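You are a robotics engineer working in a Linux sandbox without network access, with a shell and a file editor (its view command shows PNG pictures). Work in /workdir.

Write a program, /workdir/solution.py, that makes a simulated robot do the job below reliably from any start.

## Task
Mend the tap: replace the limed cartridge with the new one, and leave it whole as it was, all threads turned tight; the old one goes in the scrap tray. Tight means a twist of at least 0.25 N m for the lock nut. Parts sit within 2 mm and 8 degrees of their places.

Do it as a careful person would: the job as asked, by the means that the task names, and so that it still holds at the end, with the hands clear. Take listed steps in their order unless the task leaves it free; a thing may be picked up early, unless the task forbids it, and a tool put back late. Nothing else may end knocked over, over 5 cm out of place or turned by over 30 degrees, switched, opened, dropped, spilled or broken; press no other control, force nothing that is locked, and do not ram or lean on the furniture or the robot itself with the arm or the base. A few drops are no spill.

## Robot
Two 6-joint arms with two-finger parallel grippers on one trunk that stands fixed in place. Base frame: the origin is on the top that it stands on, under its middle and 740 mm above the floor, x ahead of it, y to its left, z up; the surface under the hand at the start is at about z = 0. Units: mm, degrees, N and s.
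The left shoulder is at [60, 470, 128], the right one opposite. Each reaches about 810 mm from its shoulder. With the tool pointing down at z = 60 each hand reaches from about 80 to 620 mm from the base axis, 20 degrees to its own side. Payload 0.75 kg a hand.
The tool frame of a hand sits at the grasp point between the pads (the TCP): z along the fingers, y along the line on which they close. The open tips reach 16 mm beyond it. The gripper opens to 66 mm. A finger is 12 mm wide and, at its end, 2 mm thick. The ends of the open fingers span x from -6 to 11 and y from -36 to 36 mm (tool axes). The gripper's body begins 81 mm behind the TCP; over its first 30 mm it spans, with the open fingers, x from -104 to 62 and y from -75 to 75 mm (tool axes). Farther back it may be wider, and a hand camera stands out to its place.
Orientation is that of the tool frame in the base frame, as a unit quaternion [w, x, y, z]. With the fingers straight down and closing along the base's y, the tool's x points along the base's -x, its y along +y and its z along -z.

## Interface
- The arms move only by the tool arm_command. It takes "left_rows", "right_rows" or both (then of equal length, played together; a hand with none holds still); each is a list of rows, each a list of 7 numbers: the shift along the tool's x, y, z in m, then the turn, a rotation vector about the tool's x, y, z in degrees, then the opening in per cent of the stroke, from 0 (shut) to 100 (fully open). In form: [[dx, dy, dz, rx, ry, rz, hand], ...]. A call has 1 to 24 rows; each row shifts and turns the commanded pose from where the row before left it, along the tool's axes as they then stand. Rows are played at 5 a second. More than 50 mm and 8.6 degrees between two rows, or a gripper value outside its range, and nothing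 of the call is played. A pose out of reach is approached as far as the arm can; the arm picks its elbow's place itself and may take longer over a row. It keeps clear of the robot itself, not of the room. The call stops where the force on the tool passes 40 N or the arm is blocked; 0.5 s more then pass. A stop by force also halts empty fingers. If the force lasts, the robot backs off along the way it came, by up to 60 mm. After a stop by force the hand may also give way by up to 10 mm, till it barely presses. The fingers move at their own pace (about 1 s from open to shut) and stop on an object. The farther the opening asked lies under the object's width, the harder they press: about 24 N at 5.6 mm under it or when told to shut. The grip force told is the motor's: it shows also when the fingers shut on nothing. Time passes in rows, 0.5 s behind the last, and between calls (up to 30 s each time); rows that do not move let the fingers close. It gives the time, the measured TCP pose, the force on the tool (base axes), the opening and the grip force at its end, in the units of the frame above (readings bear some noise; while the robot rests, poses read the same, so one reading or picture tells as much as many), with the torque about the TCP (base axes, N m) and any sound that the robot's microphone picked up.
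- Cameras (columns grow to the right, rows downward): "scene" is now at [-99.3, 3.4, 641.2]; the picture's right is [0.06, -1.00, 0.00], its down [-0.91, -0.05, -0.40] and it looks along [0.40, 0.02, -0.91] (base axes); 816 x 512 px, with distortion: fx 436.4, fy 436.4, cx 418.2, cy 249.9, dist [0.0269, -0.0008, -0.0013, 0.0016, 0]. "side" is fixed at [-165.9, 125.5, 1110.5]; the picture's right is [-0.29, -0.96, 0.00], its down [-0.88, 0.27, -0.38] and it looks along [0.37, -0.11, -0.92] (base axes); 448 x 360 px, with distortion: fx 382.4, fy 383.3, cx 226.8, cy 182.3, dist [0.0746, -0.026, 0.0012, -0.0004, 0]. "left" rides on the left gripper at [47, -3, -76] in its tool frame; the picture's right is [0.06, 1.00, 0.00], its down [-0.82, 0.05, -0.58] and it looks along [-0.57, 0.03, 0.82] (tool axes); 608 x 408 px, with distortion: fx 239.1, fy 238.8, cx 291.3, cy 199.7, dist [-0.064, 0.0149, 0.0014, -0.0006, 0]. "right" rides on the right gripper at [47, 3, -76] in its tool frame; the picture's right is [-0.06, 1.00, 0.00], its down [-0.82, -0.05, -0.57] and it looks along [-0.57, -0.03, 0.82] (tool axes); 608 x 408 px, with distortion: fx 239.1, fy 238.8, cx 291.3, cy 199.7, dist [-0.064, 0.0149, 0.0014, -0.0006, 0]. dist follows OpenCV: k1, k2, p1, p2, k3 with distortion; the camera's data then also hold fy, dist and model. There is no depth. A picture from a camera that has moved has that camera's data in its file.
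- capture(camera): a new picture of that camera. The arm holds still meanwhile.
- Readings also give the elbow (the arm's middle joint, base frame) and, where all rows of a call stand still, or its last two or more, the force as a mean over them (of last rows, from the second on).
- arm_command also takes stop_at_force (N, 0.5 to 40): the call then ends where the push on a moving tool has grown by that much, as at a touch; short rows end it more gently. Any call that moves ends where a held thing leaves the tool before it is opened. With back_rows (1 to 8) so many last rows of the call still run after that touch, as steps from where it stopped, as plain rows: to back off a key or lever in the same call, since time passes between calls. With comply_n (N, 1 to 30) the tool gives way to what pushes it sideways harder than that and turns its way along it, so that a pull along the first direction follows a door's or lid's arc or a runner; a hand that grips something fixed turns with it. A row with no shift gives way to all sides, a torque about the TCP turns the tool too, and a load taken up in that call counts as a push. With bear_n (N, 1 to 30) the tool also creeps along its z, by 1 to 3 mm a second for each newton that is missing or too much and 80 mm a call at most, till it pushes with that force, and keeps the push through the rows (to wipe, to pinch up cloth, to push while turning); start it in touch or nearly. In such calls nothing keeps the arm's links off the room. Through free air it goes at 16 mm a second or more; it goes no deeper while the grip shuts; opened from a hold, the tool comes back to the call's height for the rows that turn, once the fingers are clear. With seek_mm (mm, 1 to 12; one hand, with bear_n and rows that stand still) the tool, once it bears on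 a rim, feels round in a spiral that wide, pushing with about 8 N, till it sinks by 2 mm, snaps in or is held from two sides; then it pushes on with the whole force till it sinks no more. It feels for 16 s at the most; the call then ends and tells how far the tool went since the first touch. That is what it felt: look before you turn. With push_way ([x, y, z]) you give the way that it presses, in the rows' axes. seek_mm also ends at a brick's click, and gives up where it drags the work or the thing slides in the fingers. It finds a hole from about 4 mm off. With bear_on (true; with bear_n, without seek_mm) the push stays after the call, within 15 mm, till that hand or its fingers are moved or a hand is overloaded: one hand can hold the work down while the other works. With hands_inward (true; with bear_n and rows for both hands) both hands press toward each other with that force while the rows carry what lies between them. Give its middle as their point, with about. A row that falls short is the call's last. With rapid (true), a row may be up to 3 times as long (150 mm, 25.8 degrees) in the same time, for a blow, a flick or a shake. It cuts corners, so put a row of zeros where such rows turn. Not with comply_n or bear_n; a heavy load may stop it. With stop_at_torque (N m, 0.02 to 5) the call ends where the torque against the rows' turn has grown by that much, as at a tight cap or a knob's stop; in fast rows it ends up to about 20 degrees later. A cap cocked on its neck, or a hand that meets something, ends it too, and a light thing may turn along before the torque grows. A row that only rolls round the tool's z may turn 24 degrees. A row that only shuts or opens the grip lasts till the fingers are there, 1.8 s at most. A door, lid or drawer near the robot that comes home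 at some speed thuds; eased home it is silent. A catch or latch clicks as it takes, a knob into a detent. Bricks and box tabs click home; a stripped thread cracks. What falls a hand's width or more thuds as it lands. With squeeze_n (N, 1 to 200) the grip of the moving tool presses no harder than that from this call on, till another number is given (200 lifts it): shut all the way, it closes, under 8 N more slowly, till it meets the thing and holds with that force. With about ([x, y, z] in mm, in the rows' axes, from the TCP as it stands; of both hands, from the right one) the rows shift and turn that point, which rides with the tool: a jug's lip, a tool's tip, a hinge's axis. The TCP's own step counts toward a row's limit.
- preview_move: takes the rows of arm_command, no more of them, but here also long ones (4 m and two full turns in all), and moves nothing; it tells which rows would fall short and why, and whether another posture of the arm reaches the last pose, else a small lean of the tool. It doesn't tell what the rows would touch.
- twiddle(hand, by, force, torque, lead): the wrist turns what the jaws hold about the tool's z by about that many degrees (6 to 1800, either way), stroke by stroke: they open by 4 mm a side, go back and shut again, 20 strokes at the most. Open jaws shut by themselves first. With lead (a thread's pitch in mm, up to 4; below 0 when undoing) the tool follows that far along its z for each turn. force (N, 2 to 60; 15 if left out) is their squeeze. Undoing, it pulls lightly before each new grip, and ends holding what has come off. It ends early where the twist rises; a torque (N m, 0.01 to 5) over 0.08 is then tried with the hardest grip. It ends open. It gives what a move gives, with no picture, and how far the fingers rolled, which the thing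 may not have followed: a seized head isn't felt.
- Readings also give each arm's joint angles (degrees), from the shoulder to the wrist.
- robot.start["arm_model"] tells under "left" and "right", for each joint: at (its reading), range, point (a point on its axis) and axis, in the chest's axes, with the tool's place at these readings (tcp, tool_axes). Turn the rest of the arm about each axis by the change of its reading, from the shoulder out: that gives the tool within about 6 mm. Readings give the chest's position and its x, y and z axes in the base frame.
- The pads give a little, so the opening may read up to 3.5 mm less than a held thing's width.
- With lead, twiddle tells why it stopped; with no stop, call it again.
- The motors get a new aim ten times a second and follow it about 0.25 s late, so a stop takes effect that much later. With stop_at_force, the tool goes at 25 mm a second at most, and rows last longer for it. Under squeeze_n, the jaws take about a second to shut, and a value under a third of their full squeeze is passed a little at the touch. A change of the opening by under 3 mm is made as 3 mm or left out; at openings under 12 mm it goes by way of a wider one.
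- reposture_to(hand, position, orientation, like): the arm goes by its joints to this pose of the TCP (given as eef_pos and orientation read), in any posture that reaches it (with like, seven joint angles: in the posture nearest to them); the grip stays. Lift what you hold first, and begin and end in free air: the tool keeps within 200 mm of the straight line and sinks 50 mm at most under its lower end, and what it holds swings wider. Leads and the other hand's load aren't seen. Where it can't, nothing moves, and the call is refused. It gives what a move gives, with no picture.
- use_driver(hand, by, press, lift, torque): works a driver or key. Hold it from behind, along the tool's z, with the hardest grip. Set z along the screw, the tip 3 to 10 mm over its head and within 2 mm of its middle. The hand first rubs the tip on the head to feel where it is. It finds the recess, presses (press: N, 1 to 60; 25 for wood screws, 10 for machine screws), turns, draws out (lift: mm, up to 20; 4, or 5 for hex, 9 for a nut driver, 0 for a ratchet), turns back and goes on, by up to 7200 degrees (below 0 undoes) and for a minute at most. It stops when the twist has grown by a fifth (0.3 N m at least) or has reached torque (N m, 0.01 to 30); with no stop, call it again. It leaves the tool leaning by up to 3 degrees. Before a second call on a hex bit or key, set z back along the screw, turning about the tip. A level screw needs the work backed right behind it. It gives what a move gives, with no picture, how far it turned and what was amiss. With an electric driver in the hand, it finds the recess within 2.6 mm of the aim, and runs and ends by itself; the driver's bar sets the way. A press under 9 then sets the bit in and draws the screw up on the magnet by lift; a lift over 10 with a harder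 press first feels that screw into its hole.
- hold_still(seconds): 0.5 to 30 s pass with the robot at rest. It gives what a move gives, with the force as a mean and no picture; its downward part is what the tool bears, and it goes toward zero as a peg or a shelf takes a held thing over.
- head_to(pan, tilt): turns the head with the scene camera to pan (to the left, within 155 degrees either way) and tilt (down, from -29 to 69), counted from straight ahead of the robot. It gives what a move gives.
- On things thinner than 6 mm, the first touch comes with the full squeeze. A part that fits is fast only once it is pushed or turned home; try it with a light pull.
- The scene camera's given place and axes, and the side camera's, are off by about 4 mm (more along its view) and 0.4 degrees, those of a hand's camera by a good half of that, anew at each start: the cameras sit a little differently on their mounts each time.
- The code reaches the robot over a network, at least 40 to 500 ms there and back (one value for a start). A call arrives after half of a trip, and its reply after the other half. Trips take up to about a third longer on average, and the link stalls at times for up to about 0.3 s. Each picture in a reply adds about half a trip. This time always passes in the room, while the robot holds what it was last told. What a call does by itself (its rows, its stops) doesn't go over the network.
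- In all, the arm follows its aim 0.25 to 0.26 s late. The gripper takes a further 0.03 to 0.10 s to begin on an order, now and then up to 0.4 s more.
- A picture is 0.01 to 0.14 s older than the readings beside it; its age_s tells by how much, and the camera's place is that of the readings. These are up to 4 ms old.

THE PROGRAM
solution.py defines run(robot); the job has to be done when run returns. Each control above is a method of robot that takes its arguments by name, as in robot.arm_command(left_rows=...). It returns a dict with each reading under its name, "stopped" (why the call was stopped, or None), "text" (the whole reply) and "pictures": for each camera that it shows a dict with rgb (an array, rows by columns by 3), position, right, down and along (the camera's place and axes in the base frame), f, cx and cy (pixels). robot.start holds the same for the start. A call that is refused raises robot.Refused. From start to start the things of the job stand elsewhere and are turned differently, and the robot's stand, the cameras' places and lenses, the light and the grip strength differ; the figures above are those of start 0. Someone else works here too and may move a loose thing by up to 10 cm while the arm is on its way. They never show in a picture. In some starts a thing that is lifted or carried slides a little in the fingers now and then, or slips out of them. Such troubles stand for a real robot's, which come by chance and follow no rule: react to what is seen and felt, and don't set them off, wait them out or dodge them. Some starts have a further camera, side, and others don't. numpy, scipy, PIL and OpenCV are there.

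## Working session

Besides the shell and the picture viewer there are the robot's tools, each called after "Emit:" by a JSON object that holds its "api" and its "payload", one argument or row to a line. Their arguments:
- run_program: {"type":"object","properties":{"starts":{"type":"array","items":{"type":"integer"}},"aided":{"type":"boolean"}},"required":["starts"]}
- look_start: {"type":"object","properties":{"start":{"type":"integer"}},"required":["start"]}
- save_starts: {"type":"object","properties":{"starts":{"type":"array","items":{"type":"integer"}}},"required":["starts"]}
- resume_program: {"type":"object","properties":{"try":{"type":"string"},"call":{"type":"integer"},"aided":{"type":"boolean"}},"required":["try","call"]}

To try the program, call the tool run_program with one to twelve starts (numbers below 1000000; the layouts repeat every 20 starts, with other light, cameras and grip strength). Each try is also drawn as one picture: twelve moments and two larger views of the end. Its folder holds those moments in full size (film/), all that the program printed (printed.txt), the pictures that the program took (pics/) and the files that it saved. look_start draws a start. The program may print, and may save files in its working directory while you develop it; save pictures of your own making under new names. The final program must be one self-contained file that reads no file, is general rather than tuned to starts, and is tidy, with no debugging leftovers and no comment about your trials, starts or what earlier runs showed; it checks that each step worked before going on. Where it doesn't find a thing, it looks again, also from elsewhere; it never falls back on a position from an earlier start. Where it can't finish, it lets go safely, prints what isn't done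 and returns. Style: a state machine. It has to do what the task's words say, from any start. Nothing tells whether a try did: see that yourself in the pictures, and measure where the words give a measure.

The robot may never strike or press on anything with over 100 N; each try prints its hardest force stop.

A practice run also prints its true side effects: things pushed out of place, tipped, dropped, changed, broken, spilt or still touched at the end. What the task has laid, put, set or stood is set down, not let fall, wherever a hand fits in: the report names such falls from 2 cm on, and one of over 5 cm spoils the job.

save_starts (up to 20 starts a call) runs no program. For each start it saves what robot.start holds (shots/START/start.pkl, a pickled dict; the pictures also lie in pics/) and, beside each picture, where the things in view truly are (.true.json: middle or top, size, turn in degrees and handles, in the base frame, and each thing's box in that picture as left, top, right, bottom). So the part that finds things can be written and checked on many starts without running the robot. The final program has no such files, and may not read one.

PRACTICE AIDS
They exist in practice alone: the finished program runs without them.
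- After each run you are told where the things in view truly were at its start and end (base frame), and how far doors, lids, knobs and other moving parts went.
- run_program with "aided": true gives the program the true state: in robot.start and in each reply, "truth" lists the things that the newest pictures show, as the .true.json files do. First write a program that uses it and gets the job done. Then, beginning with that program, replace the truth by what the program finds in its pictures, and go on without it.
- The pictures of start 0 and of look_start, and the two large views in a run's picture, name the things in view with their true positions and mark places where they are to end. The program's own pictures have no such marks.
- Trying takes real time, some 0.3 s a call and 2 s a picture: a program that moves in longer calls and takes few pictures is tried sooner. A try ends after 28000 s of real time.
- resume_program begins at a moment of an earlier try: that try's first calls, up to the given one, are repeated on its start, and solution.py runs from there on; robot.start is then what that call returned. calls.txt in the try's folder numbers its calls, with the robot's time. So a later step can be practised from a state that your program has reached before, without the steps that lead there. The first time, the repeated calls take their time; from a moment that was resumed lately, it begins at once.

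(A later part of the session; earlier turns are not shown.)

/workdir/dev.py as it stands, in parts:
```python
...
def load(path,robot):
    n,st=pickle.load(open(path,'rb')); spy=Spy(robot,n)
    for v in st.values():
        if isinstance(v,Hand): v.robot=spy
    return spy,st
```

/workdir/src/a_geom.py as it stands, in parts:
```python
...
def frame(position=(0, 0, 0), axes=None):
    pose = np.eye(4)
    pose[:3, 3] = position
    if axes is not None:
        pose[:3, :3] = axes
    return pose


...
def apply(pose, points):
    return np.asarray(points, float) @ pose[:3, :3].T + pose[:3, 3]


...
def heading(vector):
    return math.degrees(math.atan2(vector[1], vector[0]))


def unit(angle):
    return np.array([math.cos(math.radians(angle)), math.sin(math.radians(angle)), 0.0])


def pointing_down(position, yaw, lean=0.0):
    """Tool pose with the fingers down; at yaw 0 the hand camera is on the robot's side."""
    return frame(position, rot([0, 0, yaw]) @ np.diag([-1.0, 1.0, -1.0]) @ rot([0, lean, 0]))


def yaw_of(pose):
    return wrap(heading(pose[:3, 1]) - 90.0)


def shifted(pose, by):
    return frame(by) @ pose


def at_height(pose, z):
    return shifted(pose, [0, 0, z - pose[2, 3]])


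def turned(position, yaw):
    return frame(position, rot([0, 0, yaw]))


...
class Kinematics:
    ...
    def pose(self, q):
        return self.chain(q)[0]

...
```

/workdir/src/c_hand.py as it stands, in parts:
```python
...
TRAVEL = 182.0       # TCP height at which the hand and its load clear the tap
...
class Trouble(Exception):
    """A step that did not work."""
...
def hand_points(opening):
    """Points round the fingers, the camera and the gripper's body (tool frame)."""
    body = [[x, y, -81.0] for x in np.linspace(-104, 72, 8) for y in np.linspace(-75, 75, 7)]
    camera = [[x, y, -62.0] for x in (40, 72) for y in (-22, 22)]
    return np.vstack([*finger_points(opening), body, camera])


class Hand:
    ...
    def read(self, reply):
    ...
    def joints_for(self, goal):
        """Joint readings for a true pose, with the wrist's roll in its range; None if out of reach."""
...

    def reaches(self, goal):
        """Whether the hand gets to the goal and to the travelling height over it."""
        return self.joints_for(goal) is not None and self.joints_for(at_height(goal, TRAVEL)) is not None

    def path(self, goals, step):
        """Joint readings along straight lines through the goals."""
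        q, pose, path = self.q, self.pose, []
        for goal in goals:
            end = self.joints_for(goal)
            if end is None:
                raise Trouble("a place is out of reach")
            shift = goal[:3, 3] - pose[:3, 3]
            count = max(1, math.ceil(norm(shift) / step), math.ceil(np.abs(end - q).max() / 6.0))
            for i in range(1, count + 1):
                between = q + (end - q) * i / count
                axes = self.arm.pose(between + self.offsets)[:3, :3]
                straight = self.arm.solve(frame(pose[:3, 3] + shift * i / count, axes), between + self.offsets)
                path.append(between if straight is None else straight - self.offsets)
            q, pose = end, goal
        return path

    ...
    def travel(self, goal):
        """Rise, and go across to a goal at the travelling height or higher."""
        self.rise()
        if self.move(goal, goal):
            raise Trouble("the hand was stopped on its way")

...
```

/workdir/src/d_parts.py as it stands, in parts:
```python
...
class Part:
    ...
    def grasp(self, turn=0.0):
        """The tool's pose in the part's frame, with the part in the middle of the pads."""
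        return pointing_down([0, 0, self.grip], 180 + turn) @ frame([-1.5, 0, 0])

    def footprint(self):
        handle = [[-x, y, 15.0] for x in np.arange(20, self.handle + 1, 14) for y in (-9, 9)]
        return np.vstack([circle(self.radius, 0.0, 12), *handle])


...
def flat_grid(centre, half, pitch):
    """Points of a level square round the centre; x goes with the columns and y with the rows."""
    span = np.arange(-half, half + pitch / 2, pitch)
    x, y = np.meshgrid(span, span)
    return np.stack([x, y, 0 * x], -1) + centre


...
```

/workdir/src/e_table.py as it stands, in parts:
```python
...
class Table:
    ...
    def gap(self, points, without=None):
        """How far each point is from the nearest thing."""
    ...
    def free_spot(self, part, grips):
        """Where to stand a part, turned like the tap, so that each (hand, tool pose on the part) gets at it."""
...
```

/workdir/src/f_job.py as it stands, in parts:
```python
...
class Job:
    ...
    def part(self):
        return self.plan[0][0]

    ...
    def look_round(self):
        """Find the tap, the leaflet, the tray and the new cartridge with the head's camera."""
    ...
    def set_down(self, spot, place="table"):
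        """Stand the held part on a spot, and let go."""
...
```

```bash
cd /workdir && cat src/e_table.py dev.py t13.py
```

```text
# ---------------------------------------------------------------- the table

TRAY_HALF = (79.0, 69.0)
TRAY_RIM = 30.0
TRAY_FLOOR = 4.0
LEAFLET_HALF = 210.0


def box_distance(points, half):
    """Distance in plan from a box round the origin; negative inside."""
    excess = np.abs(points[..., :2]) - half
    return norm(np.maximum(excess, 0), axis=-1) + np.minimum(excess.max(-1), 0)


def best_box(evidence, grid, half, weigh, yaws):
    """The pose of the box whose template fits the evidence best, and its score."""
    pitch = grid[0, 1, 0] - grid[0, 0, 0]
    patch = flat_grid(np.zeros(3), pitch * math.ceil((norm(half) + 20) / pitch), pitch)
    best = -np.inf, None
    for yaw in yaws:
        template = weigh(box_distance(patch @ rot([0, 0, yaw]), half)).astype(np.float32)
        score = cv2.filter2D(evidence.astype(np.float32), -1, template / template[template > 0].sum(),
                             borderType=cv2.BORDER_CONSTANT)
        if score.max() > best[0]:
            best = score.max(), frame(grid.reshape(-1, 3)[score.argmax()] * [1, 1, 0], rot([0, 0, yaw]))
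    return best[1], best[0]


def find_tap(view):
    """The tap's pose, from its blue plate; its spout is on the robot's side."""
    grid = flat_grid(np.array([280.0, 0.0, PLATE_TOP]), 450, 3)
    pixels = view.project(grid)
    blue = (sample(view.blueness, pixels) > 0.15) & view.shows(pixels)
    tap, score = best_box(blue, grid, PLATE_HALF, lambda d: (np.abs(d + 9) < 8) - 0.7 * (np.abs(d - 8) < 6),
                          range(-40, 41, 5))
    tracked = track_plate(view, inv(tap) @ view.pose, 2) if score > 0.4 else None
    if tracked is None:
        return None
    change = least_squares(
        lambda x: edge_errors(view, inv(tap @ nudge([x[0], x[1], 0, 0, 0, x[2]])) @ view.pose, tracked[0]),
        np.zeros(3), loss="soft_l1").x
    return tap @ nudge([change[0], change[1], 0, 0, 0, change[2]])


def find_leaflet(view, tap):
    """The pose of the leaflet's foot, a straight step from table to white paper behind the tap."""
    light = np.log(blurred(view.grey, 0.8) + 10)
    back, along = np.meshgrid(np.arange(50, 330, 2.0), np.arange(-400, 401, 5.0), indexing="ij")
    best = 0.05, None
    for yaw in np.arange(-40, 40.5, 1.0):
        turned = tap @ frame(axes=rot([0, 0, yaw]))
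        pixels = view.project(apply(turned, np.stack([back, along, 0 * back], -1)))
        level = sample(light, pixels)
        front = np.maximum(np.roll(level, 4, 0), np.roll(level, 12, 0))
        step = np.clip(np.roll(level, -4, 0) - front, -0.1, 0.15) * view.shows(pixels)
        step = np.minimum(step, np.clip(np.roll(level, -3, 0) - np.roll(level, 1, 0), -0.1, 0.15))
        score = cv2.blur(step, (int(2 * LEAFLET_HALF / 5), 3), borderType=cv2.BORDER_CONSTANT)[12:-4]
        if score.max() > best[0]:
            k = score.argmax()
            best = score.max(), turned @ frame([back[12:-4].flat[k], along[12:-4].flat[k], 0])
    return best[1]


def find_tray(view, centre, reach):
    """The red tray's pose, from as much of it as the picture shows."""
    grid = flat_grid(np.array([*centre[:2], TRAY_RIM - 4]), reach + 110, 3)
    pixels = view.project(grid)
    red = np.where(sample(view.redness, pixels) > 0.15, 1.0, -1.0) * view.shows(pixels)
    tray, score = best_box(red, grid, TRAY_HALF, lambda d: np.clip(-d / 3, -1, 1) * (d < 18), range(-90, 90, 6))
    return tray if score > 0.15 else None


def find_blue_cartridge(view, centre, reach, possible):
    """The place of the new cartridge, by its vivid blue, among the possible places."""
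    grid = flat_grid(np.array([*centre[:2], 10.0]), reach, 2)
    pixels = view.project(grid)
    vivid = np.clip(sample(view.vividness, pixels) - 0.1, 0, 0.25) * sample(view.blue, pixels)
    score = blurred(vivid * view.shows(pixels), 5) * possible(grid * [1, 1, 0])
    find_blue_cartridge.score = score.max() / np.median(view.grey)
    if score.max() < 0.04 * np.median(view.grey):
        return None
    return grid.reshape(-1, 3)[score.argmax()] * [1, 1, 0]


class Table:
    """What stands on the table, and where there is room."""

    def __init__(self, tap, leaflet, tray, parts, shoulders):
        self.tap, self.leaflet, self.tray, self.parts = tap, leaflet, tray, parts
        self.shoulders = shoulders
        self.litter = []

    def blocks(self, without):
        """The things as boxes: pose, half sides, rounding, height, and how far they lean back for each mm of it."""
        top = max([91.0] + [part.seat + part.height for part in self.parts if part.place == "tap"])
        yield self.tap, PLATE_HALF, 0, 11, 0
        yield self.tap, (0, 0), 28, top, 0
        yield self.tap @ frame([-57, 0, 0]), (52, 0), 11, 72, 0
        yield self.leaflet @ frame([100, 0, 0]), (100, LEAFLET_HALF + 8), 0, 270, 0.5
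        yield frame(), (0, 0), 55, 700, 0
        for shoulder in self.shoulders:
            yield frame(shoulder * [1, 1, 0]), (0, 0), 140, 130, 0
        for place in self.litter:
            yield frame(place), (0, 0), 25, 40, 0
        if without != "tray":
            yield self.tray, np.subtract(TRAY_HALF, 10), 10, TRAY_RIM, 0
        for part in self.parts:
            if part is not without and part.place == "table":
                yield part.pose, (0, 0), part.radius, part.height, 0
                if part.handle:
                    yield part.pose @ frame([-part.handle / 2, 0, 0]), (part.handle / 2, 9), 0, part.height, 0

    def gap(self, points, without=None):
        """How far each point is from the nearest thing."""
        gaps = []
        for pose, half, rounding, height, lean in self.blocks(without):
            local = apply(inv(at_height(pose, 0)), points)
            local[..., 0] -= lean * local[..., 2]
            gaps.append(np.maximum(box_distance(local, half) - rounding, local[..., 2] - height))
        return np.min(gaps, axis=0)

    def room_for_hand(self, pose, opening, without=None):
        return self.gap(apply(pose, hand_points(opening)), without).min()

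    def free_spot(self, part, grips):
        """Where to stand a part, turned like the tap, so that each (hand, tool pose on the part) gets at it."""
        spots = flat_grid(self.tap[:3, 3] * [0.5, 1, 0] + [120, 0, 0], 360, 12).reshape(-1, 3)
        cost = norm(spots - self.tap[:3, 3], axis=1)
        for hand, _ in grips:
            reach = norm((spots - hand.arm.shoulder)[:, :2], axis=1)
            cost += 1.5 * np.maximum(0, reach - 400) + 3 * np.maximum(0, 240 - reach) + 1e4 * (reach > 590)
        keep = (cost < 1e4) & (spots[:, 0] > 60) & (self.gap(spots, part) > part.radius)
        spots, cost, axes = spots[keep], cost[keep], frame(axes=self.tap[:3, :3])
        room = self.gap(apply(axes, part.footprint()) + spots[:, None], part).min(1) - 6
        for _, grip in grips:
            points = apply(axes @ grip, hand_points(part.width + 18))
            room = np.minimum(room, self.gap(points + spots[:, None], part).min(1))
        cost += 5 * np.maximum(0, 32 - room)
        for k in np.argsort(cost):
            spot = shifted(axes, spots[k])
            if room[k] > 8 and all(hand.reaches(spot @ grip) for hand, grip in grips):
                return spot
        raise Trouble(f"there is no room for the {part.name}")
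"""development helpers: logging, checkpoints"""
import os,pickle,glob,numpy as np
for f in sorted(glob.glob('/workdir/src/*.py')): exec(compile(open(f).read(),f,'exec'))
np.set_printoptions(suppress=True,linewidth=220,precision=2)
_out=None
def log(*a):
    global _out
    if _out is None: _out=open('out.txt','w')
    print(*a,file=_out,flush=True)
class Spy:
    def __init__(s,r,n=0): s.r=r; s.n=n; s.start=r.start; s.Refused=r.Refused; s.views=[]; s.truth={}
    def __getattr__(s,k):
        f=getattr(s.r,k)
        def g(**a):
            s.n+=1; r=f(**a)
            for t in r.get('truth') or []: s.truth[t['name']]=t
            return r
        return g
USUAL=('stopped','text','time','truth','pictures','chest position','chest axes','head pan, tilt','arm_model')
def show(h,tag='',org=(0,0,0)):
    T=h.pose; ex={k:v for k,v in h.reply.items() if k not in USUAL and not k.startswith(('left_','right_')) and 'joints allow' not in k}
    log(f"[{h.robot.n}] {tag} p={(T[:3,3]-org).round(1)} tilt={np.degrees(T[:2,2]).round(1)} yaw={yaw_of(T):.1f} F={h.force.round(0)} Mz={h.moment[2]} w={h.width}",h.reply['stopped'] or '',ex or '')
def snap(h,tag):
    r=h.robot.capture(camera=h.side); pic=r['pictures'][h.side]
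    v=View(pic,h.pose@h.mount); v.q=h.q
    pickle.dump(dict(pic=pic,pose=v.pose,tool=h.pose,q=h.q,width=h.width,truth=r.get('truth')),open(f'snap_{tag}.pkl','wb')); cv2.imwrite(f'snap_{tag}.png',pic['rgb'][:,:,::-1])
    return v
def save(name,spy,**st):
    hs=[v for v in st.values() if isinstance(v,Hand)]
    for h in hs: h.robot=None
    pickle.dump((spy.n,st),open(f'ck_{name}.pkl','wb')); log('CHECKPOINT',name,'call',spy.n)
    for h in hs: h.robot=spy
def load(path,robot):
    n,st=pickle.load(open(path,'rb')); spy=Spy(robot,n)
    for v in st.values():
        if isinstance(v,Hand): v.robot=spy
    return spy,st
from dev import *
import time
class R:
    Refused=KeyError
ims=[]
for s in range(20):
    r=R(); r.start=pickle.load(open(f'shots/{s}/start.pkl','rb')); j=Job(r); t0=time.time()
    j.look_round(); j.axis=j.table.tap; h=j.worker; T=j.table
    h.q=h.joints_for(T.tap@pointing_down([0,0,182],180))
    import json
    for f in glob.glob(f'shots/{s}/pics/*.true.json'):
        for t in json.load(open(f))['things']:
            if t['name']=='cartridge': j.new.pose=turned(j.new.pose[:3,3],t['yaw']+90)
    out=[]
    for p in j.parts[:4]:
        p.place='hand'; p.pose=T.free_spot(p,[(h,p.grasp())]); p.place='table'; out.append((p.pose[:2,3]-T.tap[:2,3]).round())
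    j.old.place='hand'; j.old.held=inv(j.old.grasp()); L=j.landing()
    if L is None:
        j.old.pose=T.free_spot(j.old,[(h,j.old.grasp()),(j.helper,j.old.grasp())]); j.hand=j.helper; L2=j.landing(); j.hand=h; out.append(('relay',j.old.pose[:2,3].round(),round(yaw_of(L2))))
    turn=j.best_turn(j.new,41); room=T.room_for_hand(j.new.pose@j.new.grasp(turn),41,j.new)
    print(s,*out,'turn',turn,round(room),[ (round(yaw_of(j.wrist_at(a,100))),round(h.joints_for(j.wrist_at(a,100))[5])) for a in (150,-150)] if s<2 else '',round(time.time()-t0,1))
    x,y=np.meshgrid(np.arange(620,-60,-2.5),np.arange(620,-380,-2.5),indexing='ij')
    px=j.scene.project(np.stack([x,y,0*x],-1)).astype(np.float32)
    im=cv2.remap(np.clip(j.scene.rgb,0,255).astype(np.uint8),px,None,cv2.INTER_LINEAR)[:,:,::-1].copy(); cv2.putText(im,str(s),(3,14),0,.5,(0,255,255),1); ims.append(im)
    for p in j.parts:
        if p.pose is not None:
            for q in apply(p.pose,p.footprint()): cv2.circle(im,(int((620-q[1])/2.5),int((620-q[0])/2.5)),1,(0,255,255) if p is j.old else (0,255,0),-1)
print(h.arm.axes[5])
cv2.imwrite('v/m.png',np.vstack([np.hstack(ims[i:i+5]) for i in range(0,20,5)]))
```

```bash
cd /workdir && cat src/f_job.py
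```

```text
# ---------------------------------------------------------------- the job

SURVEY_VIEWS = ((0, 200, 0, 0), (-45, 188, 50, -15), (-90, 188, 0, 0), (-135, 188, 50, -15),
                (-180, 212, -20, 5), (-180, 185, 0, 0))     # yaw, height, step back and lean of the hand
SEARCH_ROUND = ((0, 0), (85, 0), (-85, 0), (0, 120), (0, -120), (110, 110), (-110, 110), (-110, -110), (110, -110))
WRIST_SWING = 150.0     # the wrist rolls from this far on one side to as far on the other
THREAD_START = 82.0     # height of the nut's foot where its thread begins to take
TIGHT = 0.5             # N m as the wrist reads it, friction included
RETRIES = 6


def calibrate(hand, sightings, tap):
    """Fit the hand's joint offsets and camera mount to (view, plate's edges, lever's dots). Returns the tap's pose."""
    def errors(x):
        to_tap, mount = inv(tap @ turned([*x[12:14], 0], x[14])), CAMERA_MOUNT[hand.side] @ nudge(x[6:12])
        dots = x[15:].reshape(2, 3)
        terms = [x[:6] / 2, x[6:9] / 2, x[9:12] / 0.25, x[12:14] / 6, x[14:15] / 0.7, (dots - usual).ravel() / 4]
        for view, edges, pixels in sightings:
            camera = to_tap @ hand.arm.pose(view.q + x[:6]) @ mount
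            terms.append(edge_errors(view, camera, edges))
            if pixels is not None:
                terms.append(3 * (view.project(dots, camera) - pixels).ravel())
        return np.concatenate(terms)

    usual = np.array([[0, 5, 142.2], [0, -5, 142.2]])
    x = least_squares(errors, np.r_[hand.offsets, np.zeros(9), usual.ravel()], loss="soft_l1", f_scale=0.3).x
    hand.offsets, hand.mount = x[:6], CAMERA_MOUNT[hand.side] @ nudge(x[6:12])
    calibrate.x = x; calibrate.res = np.median(np.abs(errors(x)))
    return tap @ turned([*x[12:14], 0], x[14])


class Job:
    """The state machine. Each state is a method that does one step, checks it and returns the next state."""

    def __init__(self, robot):
        self.robot = robot
        self.hands = [Hand(robot, "left"), Hand(robot, "right")]
        self.worker, self.helper = self.hands
        self.hand = self.worker
        self.parts = tap_parts()
        self.lever, self.dome, self.nut, self.ring, self.old, self.new = self.parts
        covers = self.parts[:4]
        self.plan = ([(part, "table") for part in covers] + [(self.old, "tray"), (self.new, "tap")]
                     + [(part, "tap") for part in reversed(covers)])
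        self.table = self.axis = None
        self.scene = View(robot.start["pictures"]["scene"])
        self.threaded = True
        self.failures = 0

    @property
    def part(self):
        return self.plan[0][0]

    def run(self):
        state = self.look_round
        while state is not None:
            try:
                state = state()
            except (Trouble, self.robot.Refused) as trouble:
                self.failures += 1
                print(f"Trouble: {trouble}.")
                if state == self.give_up:
                    return
                state = self.recover if self.failures <= RETRIES else self.give_up

    # ------------------------------------------------------------ finding the bearings

    def look_round(self):
        """Find the tap, the leaflet, the tray and the new cartridge with the head's camera."""
        for pan, tilt in ((0, 60), (25, 55), (-25, 55), (0, 45), (0, 68), (None, None)):
            view = self.scene
            tap = find_tap(view)
            leaflet = None if tap is None else find_leaflet(view, tap)
            tray = find_tray(view, [250, 0], 400)
            if leaflet is not None and tray is not None:
                self.table = Table(tap, leaflet, tray, self.parts[:5], [hand.arm.shoulder for hand in self.hands])
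                place = find_blue_cartridge(view, tap[:3, 3], 380, lambda spots: self.table.gap(spots + 8 * UP) > 3)
                if place is not None:
                    self.new.pose, self.table.parts = frame(place), self.parts
                    self.worker, self.helper = sorted(self.hands, key=lambda h: norm(h.arm.shoulder - tap[:3, 3]))
                    self.hand = self.worker
                    return self.survey
            if pan is not None:
                for hand in self.hands:
                    self.stand_aside(hand)
                self.robot.head_to(pan=pan, tilt=tilt)
                self.scene = View(self.robot.capture(camera="scene")["pictures"]["scene"])
        raise Trouble("the tap, the tray or the new cartridge is not to be seen")

    def stand_aside(self, hand):
        side = np.sign(hand.arm.shoulder[1])
        goal = pointing_down(at_height(frame(hand.arm.shoulder), 290)[:3, 3] + [250, 0, 0], -45 * side)
        if norm(hand.position - goal[:3, 3]) > 80:
            hand.travel(goal)

    def survey(self):
        """Look at the tap from several sides, to learn where the working hand truly is."""
        hand, table = self.worker, self.table
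        self.stand_aside(self.helper)
        hand.grip(STROKE)
        tap, sightings = table.tap, []
        for yaw, z, back, lean in SURVEY_VIEWS:
            goal = tap @ pointing_down(z * UP - back * unit(yaw), yaw, lean)
            if hand.joints_for(goal) is None:
                continue
            hand.travel(goal)
            view = hand.look()
            tracked = track_plate(view, inv(tap) @ view.pose, 24 if len(sightings) > 1 else 44)
            if tracked is not None:
                edges, camera = tracked
                sightings.append((view, edges, find_dots(view, camera, 142 * UP, self.lever.dots[0], 10)))
                tap = calibrate(hand, sightings, table.tap)
        if len(sightings) < 4:
            raise Trouble("the hand's camera does not find the tap")
        correction = tap @ inv(table.tap)
        table.tap, table.leaflet, table.tray = tap, correction @ table.leaflet, correction @ table.tray
        self.new.pose = correction @ self.new.pose
        self.axis, hand.doubt = tap, 2.5
        return self.choose

    def seated(self, part):
        return self.axis @ frame(part.seat * UP)

    def sight_on_tap(self, part, foot):
        """Look from just above at a part whose foot should be at that height on the tap."""
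        hand = self.worker
        goal = self.table.tap @ pointing_down(max(foot + part.height + 24, 150) * UP, 180)
        hand.rise(goal[2, 3])
        hand.move(goal, goal, step=15)
        view = hand.look()
        return sight(view, view.pose, part, self.axis @ frame(foot * UP), 4, 2.5)

    def find_axis(self, cartridge):
        """The dots of the cartridge in the tap show its axis where the parts go on."""
        pose = self.sight_on_tap(cartridge, cartridge.seat)
        if pose is None or abs(pose[2, 3] - self.seated(cartridge)[2, 3]) > 3:
            return False
        self.axis = turned(pose[:3, 3] * [1, 1, 0], yaw_of(self.table.tap))
        return abs(wrap(yaw_of(pose) - yaw_of(self.axis))) < 7

    # ------------------------------------------------------------ choosing what comes next

    def choose(self):
        """The next state follows from where the part in turn is and where it has to go."""
        if not self.plan:
            return self.finish
        part, goal = self.plan[0]
        if part.place == goal:
            print(f"The {part.name} is {'in' if goal == 'tray' else 'on'} the {goal}.")
            self.plan.pop(0)
            self.failures = 0
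            return self.choose
        if part.place == "hand":
            return {"table": self.park, "tray": self.scrap, "tap": self.fit}[goal]
        if part.place == "table":
            return self.fetch
        return self.unscrew if part is self.nut and self.threaded else self.pull

    def recover(self):
        """Find out what the hand holds, and get it into free air."""
        if self.axis is None:
            return self.look_round
        hand = self.hand
        if hand.load is not None and hand.width < 3:
            part, hand.load = hand.load, None
            part.pose, part.place = at_height(levelled(hand.pose @ part.held), 0), "table"
        if hand.load is None:
            hand.grip(max(hand.opening, hand.width + 14))
        hand.rise()
        return self.choose

    def finish(self):
        for hand in self.hands:
            self.stand_aside(hand)
        print("The tap is mended.")

    def give_up(self):
        """Stand what is held on the table, clear the hands away and tell what is left."""
        left = ", ".join(f"{part.name} to the {goal}" for part, goal in self.plan)
        print(f"Not done: {left}.")
        hand = self.hand
        try:
            if hand.load is not None and hand.width >= 3:
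                self.set_down(self.table.free_spot(hand.load, [(hand, inv(hand.load.held))]))
        finally:
            hand.load = None
            hand.grip(STROKE)
        for hand in self.hands:
            self.stand_aside(hand)

    # ------------------------------------------------------------ taking parts

    def close_on(self, part, pose):
        """Shut the fingers on the part at that pose, and check that they have it."""
        hand = self.hand
        hand.grip(0)
        if abs(hand.width - part.width) > 3:
            raise Trouble(f"the fingers missed the {part.name}")
        part.held = inv(hand.pose) @ pose
        part.held[1, 3] = 0.0

    def reach_round(self, part, goal):
        """Bring the open fingers round a part on the tap."""
        hand = self.hand
        hand.grip(part.width + 18)
        over = at_height(goal, max(goal[2, 3] + 35, 150))
        if norm((hand.position - goal[:3, 3])[:2]) > 30:
            hand.travel(at_height(goal, TRAVEL))
        if hand.position[2] > goal[2, 3] + 20:
            hand.move(over, step=15)
            if not hand.feel(shifted(goal, 5 * UP)):
                raise Trouble(f"the fingers ran into the {part.name}")
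        hand.move(goal)
        hand.settle(goal, across=1.0, tries=2)

    def pull(self):
        """Lift a loose part off the tap."""
        hand, part = self.hand, self.part
        if part is self.ring and self.old.place == "tap":
            self.find_axis(self.old)
        pose = self.seated(part) if part.pose is None else part.pose
        self.reach_round(part, pose @ part.grasp())
        self.close_on(part, pose)
        hand.load = part
        clear = shifted(hand.pose, (part.catch - pose[2, 3] + 8) * UP)
        if not hand.feel(clear, force=16, step=5):
            hand.load = None
            self.threaded |= part is self.nut
            raise Trouble(f"the {part.name} does not come off")
        part.place, part.pose = "hand", None
        hand.rise()
        return self.choose

    def wrist_at(self, angle, z):
        """The pose on the tap's axis at that height, with the wrist's roll at that angle."""
        hand = self.hand
        goal = self.axis @ pointing_down(z * UP, -90)
        sense = np.sign(hand.arm.axes[5, 2])
        return goal @ frame(axes=rot([0, 0, -sense * (angle - hand.joints_for(goal)[5])]))

    def regrip_nut(self, angle, foot):
        """Open, roll the wrist to that angle and take the nut again."""
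        hand, nut = self.hand, self.nut
        goal = self.wrist_at(angle, foot + nut.grip)
        if hand.position[2] < goal[2, 3] + 20:
            hand.grip(nut.width + 18)
            hand.roll(-np.sign(hand.arm.axes[5, 2]) * (angle - hand.q[5]), 23)
        self.reach_round(nut, goal)
        self.close_on(nut, self.axis @ frame(foot * UP))

    def unscrew(self):
        """Turn the lock nut off its thread in strokes of the wrist."""
        hand, nut = self.hand, self.nut
        self.find_axis(self.old)
        for stroke in range(5):
            self.regrip_nut(WRIST_SWING * -np.sign(hand.arm.axes[5, 2]), min(nut.seat + stroke, THREAD_START))
            if stroke == 0:
                hand.roll(-40, 4)
            hand.roll(-2 * WRIST_SWING + 40 * (stroke == 0), 16)
        hand.grip(nut.width + 18)
        nut.pose, self.threaded = self.axis @ frame(THREAD_START * UP), False
        return self.pull

    def hover(self, place, yaw):
        """Bring the hand's camera over a place. Returns the picture, or None if the hand cannot get there."""
        hand = self.hand
        for turn in (0, 30, -30, 60, -60, 90, -90, 135, -135, 180):
            goal = pointing_down([*place[:2], TRAVEL], yaw + turn) @ frame([-20, 0, 0])
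            if hand.joints_for(goal) is not None and self.table.room_for_hand(goal, STROKE) > 12:
                hand.travel(goal)
                return hand.look()
        return None

    def glimpse(self, view, part):
        """The likeliest place of a part anywhere in the picture, or None."""
        def possible(spots):
            return self.table.gap(spots + 8 * UP, part) > 3

        below = at_height(self.hand.pose, 0)[:3, 3]
        if part is self.new:
            return find_blue_cartridge(view, below, 170, possible)
        if part.dots:
            pose = sight_dots(view, view.pose, part, frame(below), 150, 1.0)
            return pose[:3, 3] if pose is not None and possible(pose[:3, 3]) else None
        shifts, scores = search_outline(view, view.pose, part.shape, frame(below), (110, 140, 0), 1.6)
        scores *= possible(below + shifts) * view.shows(view.project(below + shifts))
        for k in np.argsort(-scores)[:30]:
            if scores[k] > 0.35 and looks_like(view, view.pose, part, frame(below + shifts[k])):
                return below + shifts[k]
        return None

    def locate(self, part):
        """Find a part on the table: where it was last seen, else round about."""
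        hand, yaw = self.hand, yaw_of(self.table.tap) + 180
        places = [part.pose[:3, 3] * [1, 1, 0] + [x, y, 0] for x, y in SEARCH_ROUND]
        hints = []
        while places:
            place = places.pop(0)
            view = self.hover(place, yaw)
            if view is None:
                continue
            pose = sight(view, view.pose, part, turned(place, yaw_of(self.table.tap)), 12 + 2 * hand.doubt, hand.doubt)
            if pose is not None and (part.dots or looks_like(view, view.pose, part, pose)):
                part.pose = levelled(pose)
                return
            hint = self.glimpse(view, part)
            if hint is not None and all(norm(hint - other) > 10 for other in hints):
                hints.append(hint)
                places.insert(0, hint)
        raise Trouble(f"the {part.name} is not to be found")

    def best_turn(self, part, opening):
        """How far to turn the hand from its usual way on a part, to have room there."""
        options = []
        for turn in range(-170, 181, 10):
            goal = part.pose @ part.grasp(turn)
            room = self.table.room_for_hand(goal, opening, part)
            options.append((abs(turn) / 10 + 10 * (abs(turn) > 20) + 6 * max(0, 9 - room), turn, goal))
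        for _, turn, goal in sorted(options, key=lambda option: option[0]):
            if self.hand.reaches(goal):
                return turn
        raise Trouble(f"the {part.name} is out of reach")

    def fetch(self):
        """Find a part on the table and pick it up."""
        hand, part = self.hand, self.part
        hand.grip(STROKE)
        self.locate(part)
        opening = min(STROKE, part.width + 18)
        grasp = part.grasp(self.best_turn(part, opening))
        hand.travel(at_height(part.pose @ grasp, TRAVEL))
        for lift in (max(part.height + TIPS + 22 - part.grip, 45), 22):
            if not hand.feel(shifted(part.pose @ grasp, lift * UP), step=15):
                raise Trouble(f"something is in the way to the {part.name}")
            if lift > 22 or part.dots:
                view = hand.look()
                pose = sight(view, view.pose, part, part.pose, 7 + hand.doubt, 4 + hand.doubt)
                if pose is not None:
                    part.pose = levelled(pose)
                elif lift > 22 and not part.dots:
                    raise Trouble(f"the {part.name} is no longer there")
            if lift > 22:
                hand.grip(opening)
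        goal = part.pose @ grasp
        if not hand.feel(shifted(goal, 7 * UP)):
            raise Trouble(f"the fingers ran into the {part.name}")
        if part.grip < TIPS + 1:
            hand.settle(shifted(goal, 5 * UP), across=1.0, tries=2)
            hand.bear(1, 12)
        else:
            hand.move(goal)
            hand.settle(goal, across=1.0, tries=2)
        self.close_on(part, part.pose)
        hand.load, part.place = part, "hand"
        self.step_clear(part)
        hand.rise()
        return self.choose

    def step_clear(self, part):
        """Draw a part that was just taken from beside or under its neighbour."""
        def room(shift):
            return self.table.gap(apply(part.pose, circle(part.radius, 20.0, 24)) + shift).min()

        if room(0) < 6:
            shift = max((9 * unit(angle) for angle in range(0, 360, 20)), key=room)
            self.hand.move(shifted(self.hand.pose, shift + 3 * UP), step=3)

    # ------------------------------------------------------------ putting parts away

    def measure_held(self, part):
        """See how the part sits in the fingers. Returns the picture, and whether the part was made out."""
        hand = self.hand
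        view = hand.look()
        if part.dots:
            pose = sight_dots(view, hand.mount, part, frame(part.held[:3, 3], np.diag([1.0, -1, -1])), 9, 5)
            if pose is not None and part is self.new:
                pose = cartridge_tilt(view, hand.mount, part, pose)
        else:
            guess = frame([0.5, -0.5, part.held[2, 3]], np.diag([1.0, -1, -1]))
            pose = sight_round(view, hand.mount, part, guess, 3.5, 3, tilts=(0, -6, 6, -12, 12))
        if pose is not None:
            part.held = pose
        return view, pose is not None

    def set_down(self, spot, place="table"):
        """Stand the held part on a spot, and let go."""
        hand = self.hand
        part = hand.load
        goal = spot @ inv(part.held)
        if not hand.reaches(goal):
            goal = spot @ inv(frame(part.held[:3, 3], np.diag([1.0, -1, -1])))
        hand.travel(at_height(goal, TRAVEL))
        hand.feel(shifted(goal, 12 * UP), step=15)
        hand.bear(2, 24)
        part.pose, part.place, hand.load = at_height(levelled(hand.pose @ part.held), spot[2, 3]), place, None
        if not part.dots:
            part.pose = turned(part.pose[:3, 3], yaw_of(spot))
        hand.grip(part.width + 18)
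        hand.rise()

    def park(self):
        """Stand the held part on a free spot of the table."""
        hand, part = self.hand, self.part
        self.measure_held(part)
        self.set_down(self.table.free_spot(part, [(hand, inv(part.held)), (hand, part.grasp())]))
        return self.choose

    def landing(self):
        """Where in the tray the hand can stand the cartridge that it holds, or None."""
        hand, part, tray = self.hand, self.old, self.table.tray
        nearer = unit(heading(hand.arm.shoulder - tray[:3, 3]))
        for shift, turn in itertools.product((0, 18), (0, 30, -30, 60, -60, 90, -90, 135, -135, 180)):
            spot = turned(tray[:3, 3] + shift * nearer + TRAY_FLOOR * UP, yaw_of(self.table.tap) + turn)
            goal = spot @ inv(part.held)
            if hand.reaches(shifted(goal, -15 * nearer)) and self.table.room_for_hand(goal, STROKE, "tray") > 20:
                return spot
        return None

    def scrap(self):
        """Stand the limed cartridge in the tray, or leave it where the other hand can take it."""
        hand, part, table = self.hand, self.old, self.table
        self.measure_held(part)
        for _ in range(4):
            spot = self.landing()
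            if spot is None:
                other = self.helper if hand is self.worker else self.worker
                self.set_down(table.free_spot(part, [(hand, inv(part.held)), (other, part.grasp())]))
                self.change_hands(other)
                return self.choose
            hand.travel(at_height(spot @ inv(part.held), TRAVEL))
            tray = find_tray(hand.look(), spot[:3, 3], 130)
            if tray is None:
                self.look_for_tray()
                continue
            moved = norm((tray[:3, 3] - table.tray[:3, 3])[:2])
            if moved < 12 + 1.5 * hand.doubt:
                self.set_down(spot, "tray")
                self.change_hands(self.worker)
                return self.choose
            table.tray = tray
        raise Trouble("the tray is not to be found")

    def look_for_tray(self):
        self.stand_aside(self.hand)
        tray = find_tray(View(self.robot.capture(camera="scene")["pictures"]["scene"]), [250, 0], 400)
        if tray is not None:
            self.table.tray = tray

    def change_hands(self, hand):
        if hand is not self.hand:
            self.stand_aside(self.hand)
            self.hand = hand

    # ------------------------------------------------------------ putting parts on

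    def foot(self):
        """How high the held part's foot is."""
        return (self.hand.pose @ self.part.held)[2, 3]

    def fit(self):
        """Lower the held part on to the tap, feeling for the way where it catches."""
        hand, part = self.hand, self.part
        hand.travel(at_height(self.seated(part) @ part.grasp(), TRAVEL))
        _, seen = self.measure_held(part)
        if not seen or tilt_of(part.held) > 9 or abs(wrap(heading(part.held[:3, 0]))) > 28:
            self.set_down(self.table.free_spot(part, [(hand, inv(part.held)), (hand, part.grasp())]))
            raise Trouble(f"the {part.name} was not straight in the fingers")

        def aim(foot):
            return self.axis @ frame(foot * UP) @ inv(part.held)

        rest = THREAD_START if part is self.nut else part.seat
        for over in (30, 19, 10, 5.5, 2.5):
            if self.foot() > part.catch + over + 2:
                if not hand.feel(aim(part.catch + over), force=9, step=5) or hand.force[2] > 9:
                    break
        else:
            hand.settle(aim(part.catch + 2.5), across=0.5)
        hand.bear(2, self.foot() - rest + 6)
        if self.foot() > rest + 5 and part is not self.nut:
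            hand.send([[0.0] * 6] * 2, bear_n=4, seek_mm=4)
        if self.foot() > rest + 1.5 and part.dots:
            hand.bear(5, self.foot() - rest + 3)
        if self.foot() > rest + 9.5:
            hand.rise()
            raise Trouble(f"the {part.name} does not go on")
        if part is self.lever:
            hand.bear(10, 6)
        hand.load, part.pose, part.place = None, levelled(hand.pose @ part.held), "perched"
        hand.grip(part.width + 14)
        return self.inspect

    def rests(self, part, foot):
        """Whether a look shows the part straight on the tap, with its foot at that height."""
        pose = self.sight_on_tap(part, foot)
        return pose is not None and abs(pose[2, 3] - foot) < 3 and norm((pose - self.axis)[:2, 3]) < 2.5

    def jog(self, part):
        """Nudge a loose part to and fro between the open fingers, so that it drops into place."""
        hand = self.hand
        for yaw in (180, -90):
            goal = self.axis @ pointing_down((part.pose[2, 3] + part.grip) * UP, yaw)
            self.reach_round(part, goal)
            hand.grip(part.width + 4)
            sides = [goal @ frame([0, y, 0]) for y in (3, 3, -3, -3, 0)]
            hand.move(*sides, step=3)
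            hand.grip(part.width + 18)

    def inspect(self):
        """See that the part just let go of is down in its place."""
        part = self.part
        if part is self.new:
            down = self.find_axis(part)
        else:
            rest = THREAD_START if part is self.nut else part.seat
            down = self.rests(part, rest)
            for _ in range(3 if part.shape else 0):
                if not down:
                    self.jog(part)
                    down = self.rests(part, rest)
        if not down:
            raise Trouble(f"the {part.name} is not down in its place")
        if part is self.nut:
            return self.tighten
        part.place, part.pose = "tap", None
        return self.choose

    def tighten(self):
        """Screw the lock nut down in strokes of the wrist, till the twist shows that it is tight."""
        hand, nut = self.hand, self.nut
        sense = np.sign(hand.arm.axes[5, 2])
        self.threaded = True
        for stroke in range(8):
            self.regrip_nut(WRIST_SWING * sense, max(THREAD_START - stroke, nut.seat))
            if not hand.roll(2 * WRIST_SWING - 30, 12, bear_n=2, stop_at_torque=0.25):
                continue
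            for _ in range(12):
                hand.roll(3, 3)
                if hand.moment[2] > TIGHT:
                    break
            else:
                continue
            hand.roll(-2, 2)
            hand.grip(nut.width + 18)
            if not self.rests(nut, nut.seat):
                break
            nut.place, nut.pose = "tap", None
            return self.choose
        raise Trouble("the lock nut does not screw home")


def run(robot):
    Job(robot).run()
```

```bash
cd /workdir && cat > t14.py <<'EOF'
from dev import *
import json
class R:
    Refused=KeyError
for s in range(20):
    r=R(); r.start=pickle.load(open(f'shots/{s}/start.pkl','rb')); j=Job(r)
    j.look_round(); T=j.table
    print(s,j.worker.side,'tap',T.tap[:2,3].round(),round(yaw_of(T.tap)),'tray',T.tray[:2,3].round(),'new',j.new.pose[:2,3].round(),'leaf',T.leaflet[:2,3].round(),round(yaw_of(T.leaflet)))
EOF
python3 t14.py; cat runs/026_start12/printed.txt | head; ls runs | tail -3; cat t10.py
```

```text
0 left tap [241. 169.] 0 tray [ 232. -123.] new [269. 253.] leaf [395. 246.] -13
1 left tap [240. 120.] 0 tray [ 250. -102.] new [276. 254.] leaf [374. 130.] 4
2 left tap [392.  74.] 0 tray [259. -78.] new [270. 120.] leaf [549.  23.] -2
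3 left tap [339. 125.] 0 tray [ 250. -138.] new [197. 155.] leaf [471.  88.] -7
4 left tap [341.  25.] 1 tray [ 241. -153.] new [417. 129.] leaf [517.  30.] -11
5 left tap [237. 173.] 0 tray [ 151. -108.] new [139. 221.] leaf [371. 203.] -7
6 left tap [184.  75.] 0 tray [  88. -201.] new [ 86. 195.] leaf [322.  -6.] 8
7 left tap [285. 119.] 0 tray [217. -99.] new [191. 267.] leaf [427. 139.] -8
8 left tap [188.  71.] 0 tray [  22. -180.] new [294. 161.] leaf [346. 114.] -1
9 left tap [241. 166.] 0 tray [235. -21.] new [341. 108.] leaf [436. 106.] 3
10 left tap [343. 173.] 0 tray [172. -69.] new [243. 141.] leaf [483.  97.] 4
11 left tap [342.   9.] 0 tray [ 283. -195.] new [346.  91.] leaf [463. -42.] 18
12 left tap [236. 119.] 0 tray [ 169. -108.] new [ 76. 209.] leaf [410. 156.] -13
13 left tap [345. 123.] 0 tray [181. -60.] new [223. 275.] leaf [469.  77.] -3
14 left tap [336. 173.] 0 tray [208.  -3.] new [396.  49.] leaf [495. 262.] -8
15 left tap [233.  23.] 0 tray [ 202. -153.] new [185.  97.] leaf [380. 152.] -14
16 left tap [281.  28.] 0 tray [ 202. -249.] new [293. 170.] leaf [420.   6.] -21
17 left tap [295. 181.] 0 tray [202.  -6.] new [211. 389.] leaf [416. 250.] -3
18 left tap [287. 215.] 0 tray [283. -99.] new [313. 355.] leaf [452. 256.] 14
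19 left tap [287.  24.] 0 tray [ 175. -201.] new [211. 110.] leaf [475. 115.] 3
024_start12
025_start12
026_start12
from dev import *
import json
ims=[]
for s in range(20):
    st=pickle.load(open(f'shots/{s}/start.pkl','rb')); v=View(st['pictures']['scene'])
    T={}
    for f in glob.glob(f'shots/{s}/pics/*.true.json'):
        for t in json.load(open(f))['things']: T[t['name']]=t
    tap=T['dome cover']['centre']; L=T['leaflet']; c=T['cartridge']; tr=T['scrap tray']
    n=unit(L['yaw']+90); foot=np.array(L['centre'])-n*96.5
    print(s,'tap',tap[:2],'cart',np.subtract(c['centre'],tap)[:2],c['yaw'],'tray',tr.get('top',tr.get('centre'))[:2],tr['yaw'],'leaf',np.subtract(L['centre'],tap)[:2],L['yaw'],'d_tap %.0f d_cart %.0f'%((foot-tap)@n,(foot-c['centre'])@n),st['head pan, tilt'],[k for k in T if k not in('dome cover','leaflet','cartridge','scrap tray','tap lever','toilet roll','airer arm')],np.round(st['left_eef_pos']),np.round(st['right_eef_pos']))
    x,y=np.meshgrid(np.arange(620,-60,-2.5),np.arange(620,-380,-2.5),indexing='ij')
    px=v.project(np.stack([x,y,0*x],-1)).astype(np.float32)
    im=cv2.remap(np.clip(v.rgb,0,255).astype(np.uint8),px,None,cv2.INTER_LINEAR)[:,:,::-1].copy(); cv2.putText(im,str(s),(3,14),0,.5,(0,255,255),1); ims.append(im)
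cv2.imwrite('v/m.png',np.vstack([np.hstack(ims[i:i+5]) for i in range(0,20,5)]))
```

```bash
cd /workdir && cat > t15.py <<'EOF'
from dev import *
class R:
    Refused=KeyError
r=R(); r.start=pickle.load(open(f'shots/15/start.pkl','rb')); j=Job(r); j.look_round()
h=j.worker
print(h.arm.points.round(), h.arm.axes.round(2), h.arm.limits, h.arm.tool[:3,3])
for z in (20,60,120,182,220):
    for lean in (0,):
        rr=[d for d in range(100,800,5) if h.joints_for(pointing_down([60+d*0.5,470-d*0.866,z],180)) is not None]
        print(z,rr[0],rr[-1],h.joints_for(pointing_down([60+rr[-1]*0.5,470-rr[-1]*0.866,z],180)))
EOF
python3 t15.py
```

```text
[[ 60. 470.  80.]
 [ 60. 470. 128.]
 [120. 366. 410.]
 [217. 201. 468.]
 [265. 118. 498.]
 [264. 120. 393.]] [[ 0.    0.   -1.  ]
 [ 0.86  0.5   0.  ]
 [ 0.86  0.5   0.  ]
 [-0.48  0.83 -0.29]
 [ 0.86  0.5  -0.  ]
 [ 0.01 -0.02  1.  ]] [[-175.  175.]
 [-104.   70.]
 [   2.  178.]
 [-175.  175.]
 [-105.  126.]
 [-175.  175.]] [262.4 122.2 297.9]
20 100 595 [  60.01   63.26   24.84   -0.04   91.88 -120.03]
60 100 590 [  60.01   61.85   19.97   -0.04   98.16 -120.04]
120 100 570 [  60.01   52.95   25.81   -0.04  101.22 -120.04]
182 100 550 [  60.01   51.56   16.13   -0.04  112.28 -120.05]
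220 100 530 [  60.01   46.26   18.62   -0.04  115.1  -120.05]
```

```bash
cd /workdir && python3 - <<'EOF'
import re
p='src/c_hand.py'; s=open(p).read()
s=s.replace('''    def reaches(self, goal):
        """Whether the hand gets to the goal and to the travelling height over it."""
        return self.joints_for(goal) is not None and self.joints_for(at_height(goal, TRAVEL)) is not None
''','''    def reaches(self, goal):
        """Whether the hand gets to the goal, and can come down to it, without leaning."""
        return all(self.joints_for(shifted(goal, z * UP)) is not None for z in (0, 45))

    def joints_leaning(self, goal):
        """Joint readings for the goal, with the tool leaning outwards by as little as it takes to get there."""
        axis = np.cross(unit(heading(goal[:3, 3] - self.arm.shoulder)), UP)
        for lean in range(0, 31, 2):
            q = self.joints_for(frame(goal[:3, 3], rot(lean * axis) @ goal[:3, :3]))
            if q is not None:
                return q
        return None
''')
s=s.replace('''            end = self.joints_for(goal)
            if end is None:''','''            end = self.joints_leaning(goal)
            if end is None:''')
open(p,'w').write(s)
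p='src/e_table.py'; s=open(p).read()
old=s[s.index('    def free_spot'):]
new='''    def free_spot(self, part, grips, turns=(0,)):
        """Where to stand a part so that each (hand, tool pose on the part) gets at it; turns are from the tap's."""
        spots = flat_grid(self.tap[:3, 3] * [0.5, 1, 0] + [120, 0, 0], 360, 12).reshape(-1, 3)
        cost = norm(spots - self.tap[:3, 3], axis=1)
        for hand, _ in grips:
            reach = norm((spots - hand.arm.shoulder)[:, :2], axis=1)
            cost += 1.5 * np.maximum(0, reach - 400) + 3 * np.maximum(0, 240 - reach) + 1e4 * (reach > 590)
        keep = (cost < 1e4) & (spots[:, 0] > 60) & (self.gap(spots, part) > part.radius)
        spots, cost = spots[keep], cost[keep]
        ways = [turned((0, 0, 0), yaw_of(self.tap) + turn) for turn in turns]
        points = hand_points(part.width + 18)
        rooms = np.array([[self.gap(apply(way @ grip, points) + spots[:, None], part).min(1) for way in ways]
                          for _, grip in grips])
        room = self.gap(apply(ways[0], part.footprint()) + spots[:, None], part).min(1) - 6
        room = np.minimum(room, rooms.max(1).min(0))
        for k in np.argsort(cost + 5 * np.maximum(0, 32 - room)):
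            poses = [shifted(ways[way], spots[k]) for way in np.minimum(rooms[:, :, k], 32).argmax(1)]
            if room[k] > 8 and all(hand.reaches(pose @ grip) for pose, (hand, grip) in zip(poses, grips)):
                return poses[0]
        raise Trouble(f"there is no room for the {part.name}")
'''
s=s.replace(old,new); open(p,'w').write(s)
p='src/f_job.py'; s=open(p).read()
s=s.replace('''self.set_down(table.free_spot(part, [(hand, inv(part.held)), (other, part.grasp())]))''','''self.set_down(table.free_spot(part, [(hand, inv(part.held)), (other, part.grasp())], TURNS))''')
s=s.replace('''itertools.product((0, 18), (0, 30, -30, 60, -60, 90, -90, 135, -135, 180))''','''itertools.product((0, 18), TURNS)''')
s=s.replace('''        for turn in (0, 30, -30, 60, -60, 90, -90, 135, -135, 180):
            goal = pointing_down([*place[:2], TRAVEL], yaw + turn) @ frame([-20, 0, 0])
            if hand.joints_for(goal) is not None and''','''        for turn in TURNS:
            goal = pointing_down([*place[:2], TRAVEL], yaw + turn) @ frame([-20, 0, 0])
            if hand.joints_leaning(goal) is not None and''')
s=s.replace('''            if hand.joints_for(goal) is None:
                continue
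            hand.travel(goal)''','''            if hand.joints_leaning(goal) is None:
                continue
            hand.travel(goal)''')
s=s.replace('''WRIST_SWING = 150.0''','''TURNS = (0, 30, -30, 60, -60, 90, -90, 135, -135, 180)
WRIST_SWING = 150.0''')
open(p,'w').write(s)
s=open('t13.py').read().replace("(j.helper,j.old.grasp())])","(j.helper,j.old.grasp())],TURNS)").replace("round(yaw_of(L2))","round(yaw_of(j.old.pose)),round(yaw_of(L2))")
open('t13.py','w').write(s)
EOF
python3 t13.py
```

```text
0 [-181.   60.] [ 95. 132.] [ 95. 252.] [ -61. -120.] ('relay', array([133.,  97.]), -60, 0) turn 0 12 [(91, 150), (151, -150)] 1.8
1 [-120.  108.] [-24. 120.] [-168.   24.] [ 84. 120.] ('relay', array([156.,  12.]), -180, 0) turn 0 14 [(87, 150), (147, -150)] 1.6
2 [ -4. 168.] [-208.  120.] [ 44. 264.] [-136.  144.] ('relay', array([196.,  62.]), -180, 0) turn 30 10  1.8
3 [ -1. 144.] [ 83. 168.] [ -1. 252.] [-265.   48.] ('relay', array([181.,  77.]), -135, 0) turn 0 26  2.2
4 [-50. 144.] [ 10. 216.] [-206.  132.] [-158.   72.] ('relay', array([170., -11.]), -179, 1) turn 0 32  1.8
5 [ 86. 132.] [-166.  -24.] [ -46. -132.] [ 98. 240.] ('relay', array([130.,  89.]), -60, 30) turn 50 10  1.6
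6 [ 52. 144.] [148. 264.] [244. 276.] [  16. -144.] ('relay', array([152., -33.]), 180, 0) turn 0 41  1.5
7 [ 74. 144.] [-190.   72.] [ 62. 252.] [-46. 120.] ('relay', array([166.,  47.]), 90, 0) turn -10 10  1.7
8 [-22. 144.] [ 38. 120.] [ 98. 204.] [  14. -144.] ('relay', array([154., -37.]), -180, 0) turn -10 17  1.6
9 [ 84. 144.] [-180.   60.] [144.  96.] [108. 252.] turn 0 30  1.0
10 [ -4. 144.] [ 68. 192.] [-220.    0.] [-172.   60.] turn 130 11  1.1
11 [-123.  120.] [ -3. 204.] [-99. 228.] [-63. 132.] ('relay', array([171., -15.]), 180, 0) turn 0 20  1.9
12 [ 38. 144.] [122. 132.] [-94. 120.] [110. 252.] ('relay', array([142.,  59.]), -60, 30) turn 0 34  1.6
13 [ 31. 144.] [-209.   60.] [ 79. 240.] [-161.    0.] turn 0 29  1.0
14 [ -0. 144.] [ 84. 132.] [-216.    0.] [ 24. 252.] turn 0 35  1.0
15 [ 15. 132.] [-141.  144.] [ 87. 192.] [ 15. 228.] ('relay', array([141., -49.]), 60, 0) turn 0 11  1.4
16 [-116.  120.] [ 88. 180.] [-68. 204.] [ 16. 264.] ('relay', array([164., -44.]), 90, -30) turn 0 40  1.8
17 [ 69. 132.] [-219.    0.] [-159.   48.] [ 69. 228.] turn 30 9  0.9
18 [ -95. -132.] [-215.    0.] [ 85. 120.] [ -23. -132.] ('relay', array([167.,  11.]), 90, 0) turn 0 15  1.8
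19 [  0. 144.] [ 72. 192.] [-204.  144.] [-12. 240.] ('relay', array([180., -48.]), 90, 0) turn 0 22  1.7
[ 0.01 -0.02  1.  ]
```

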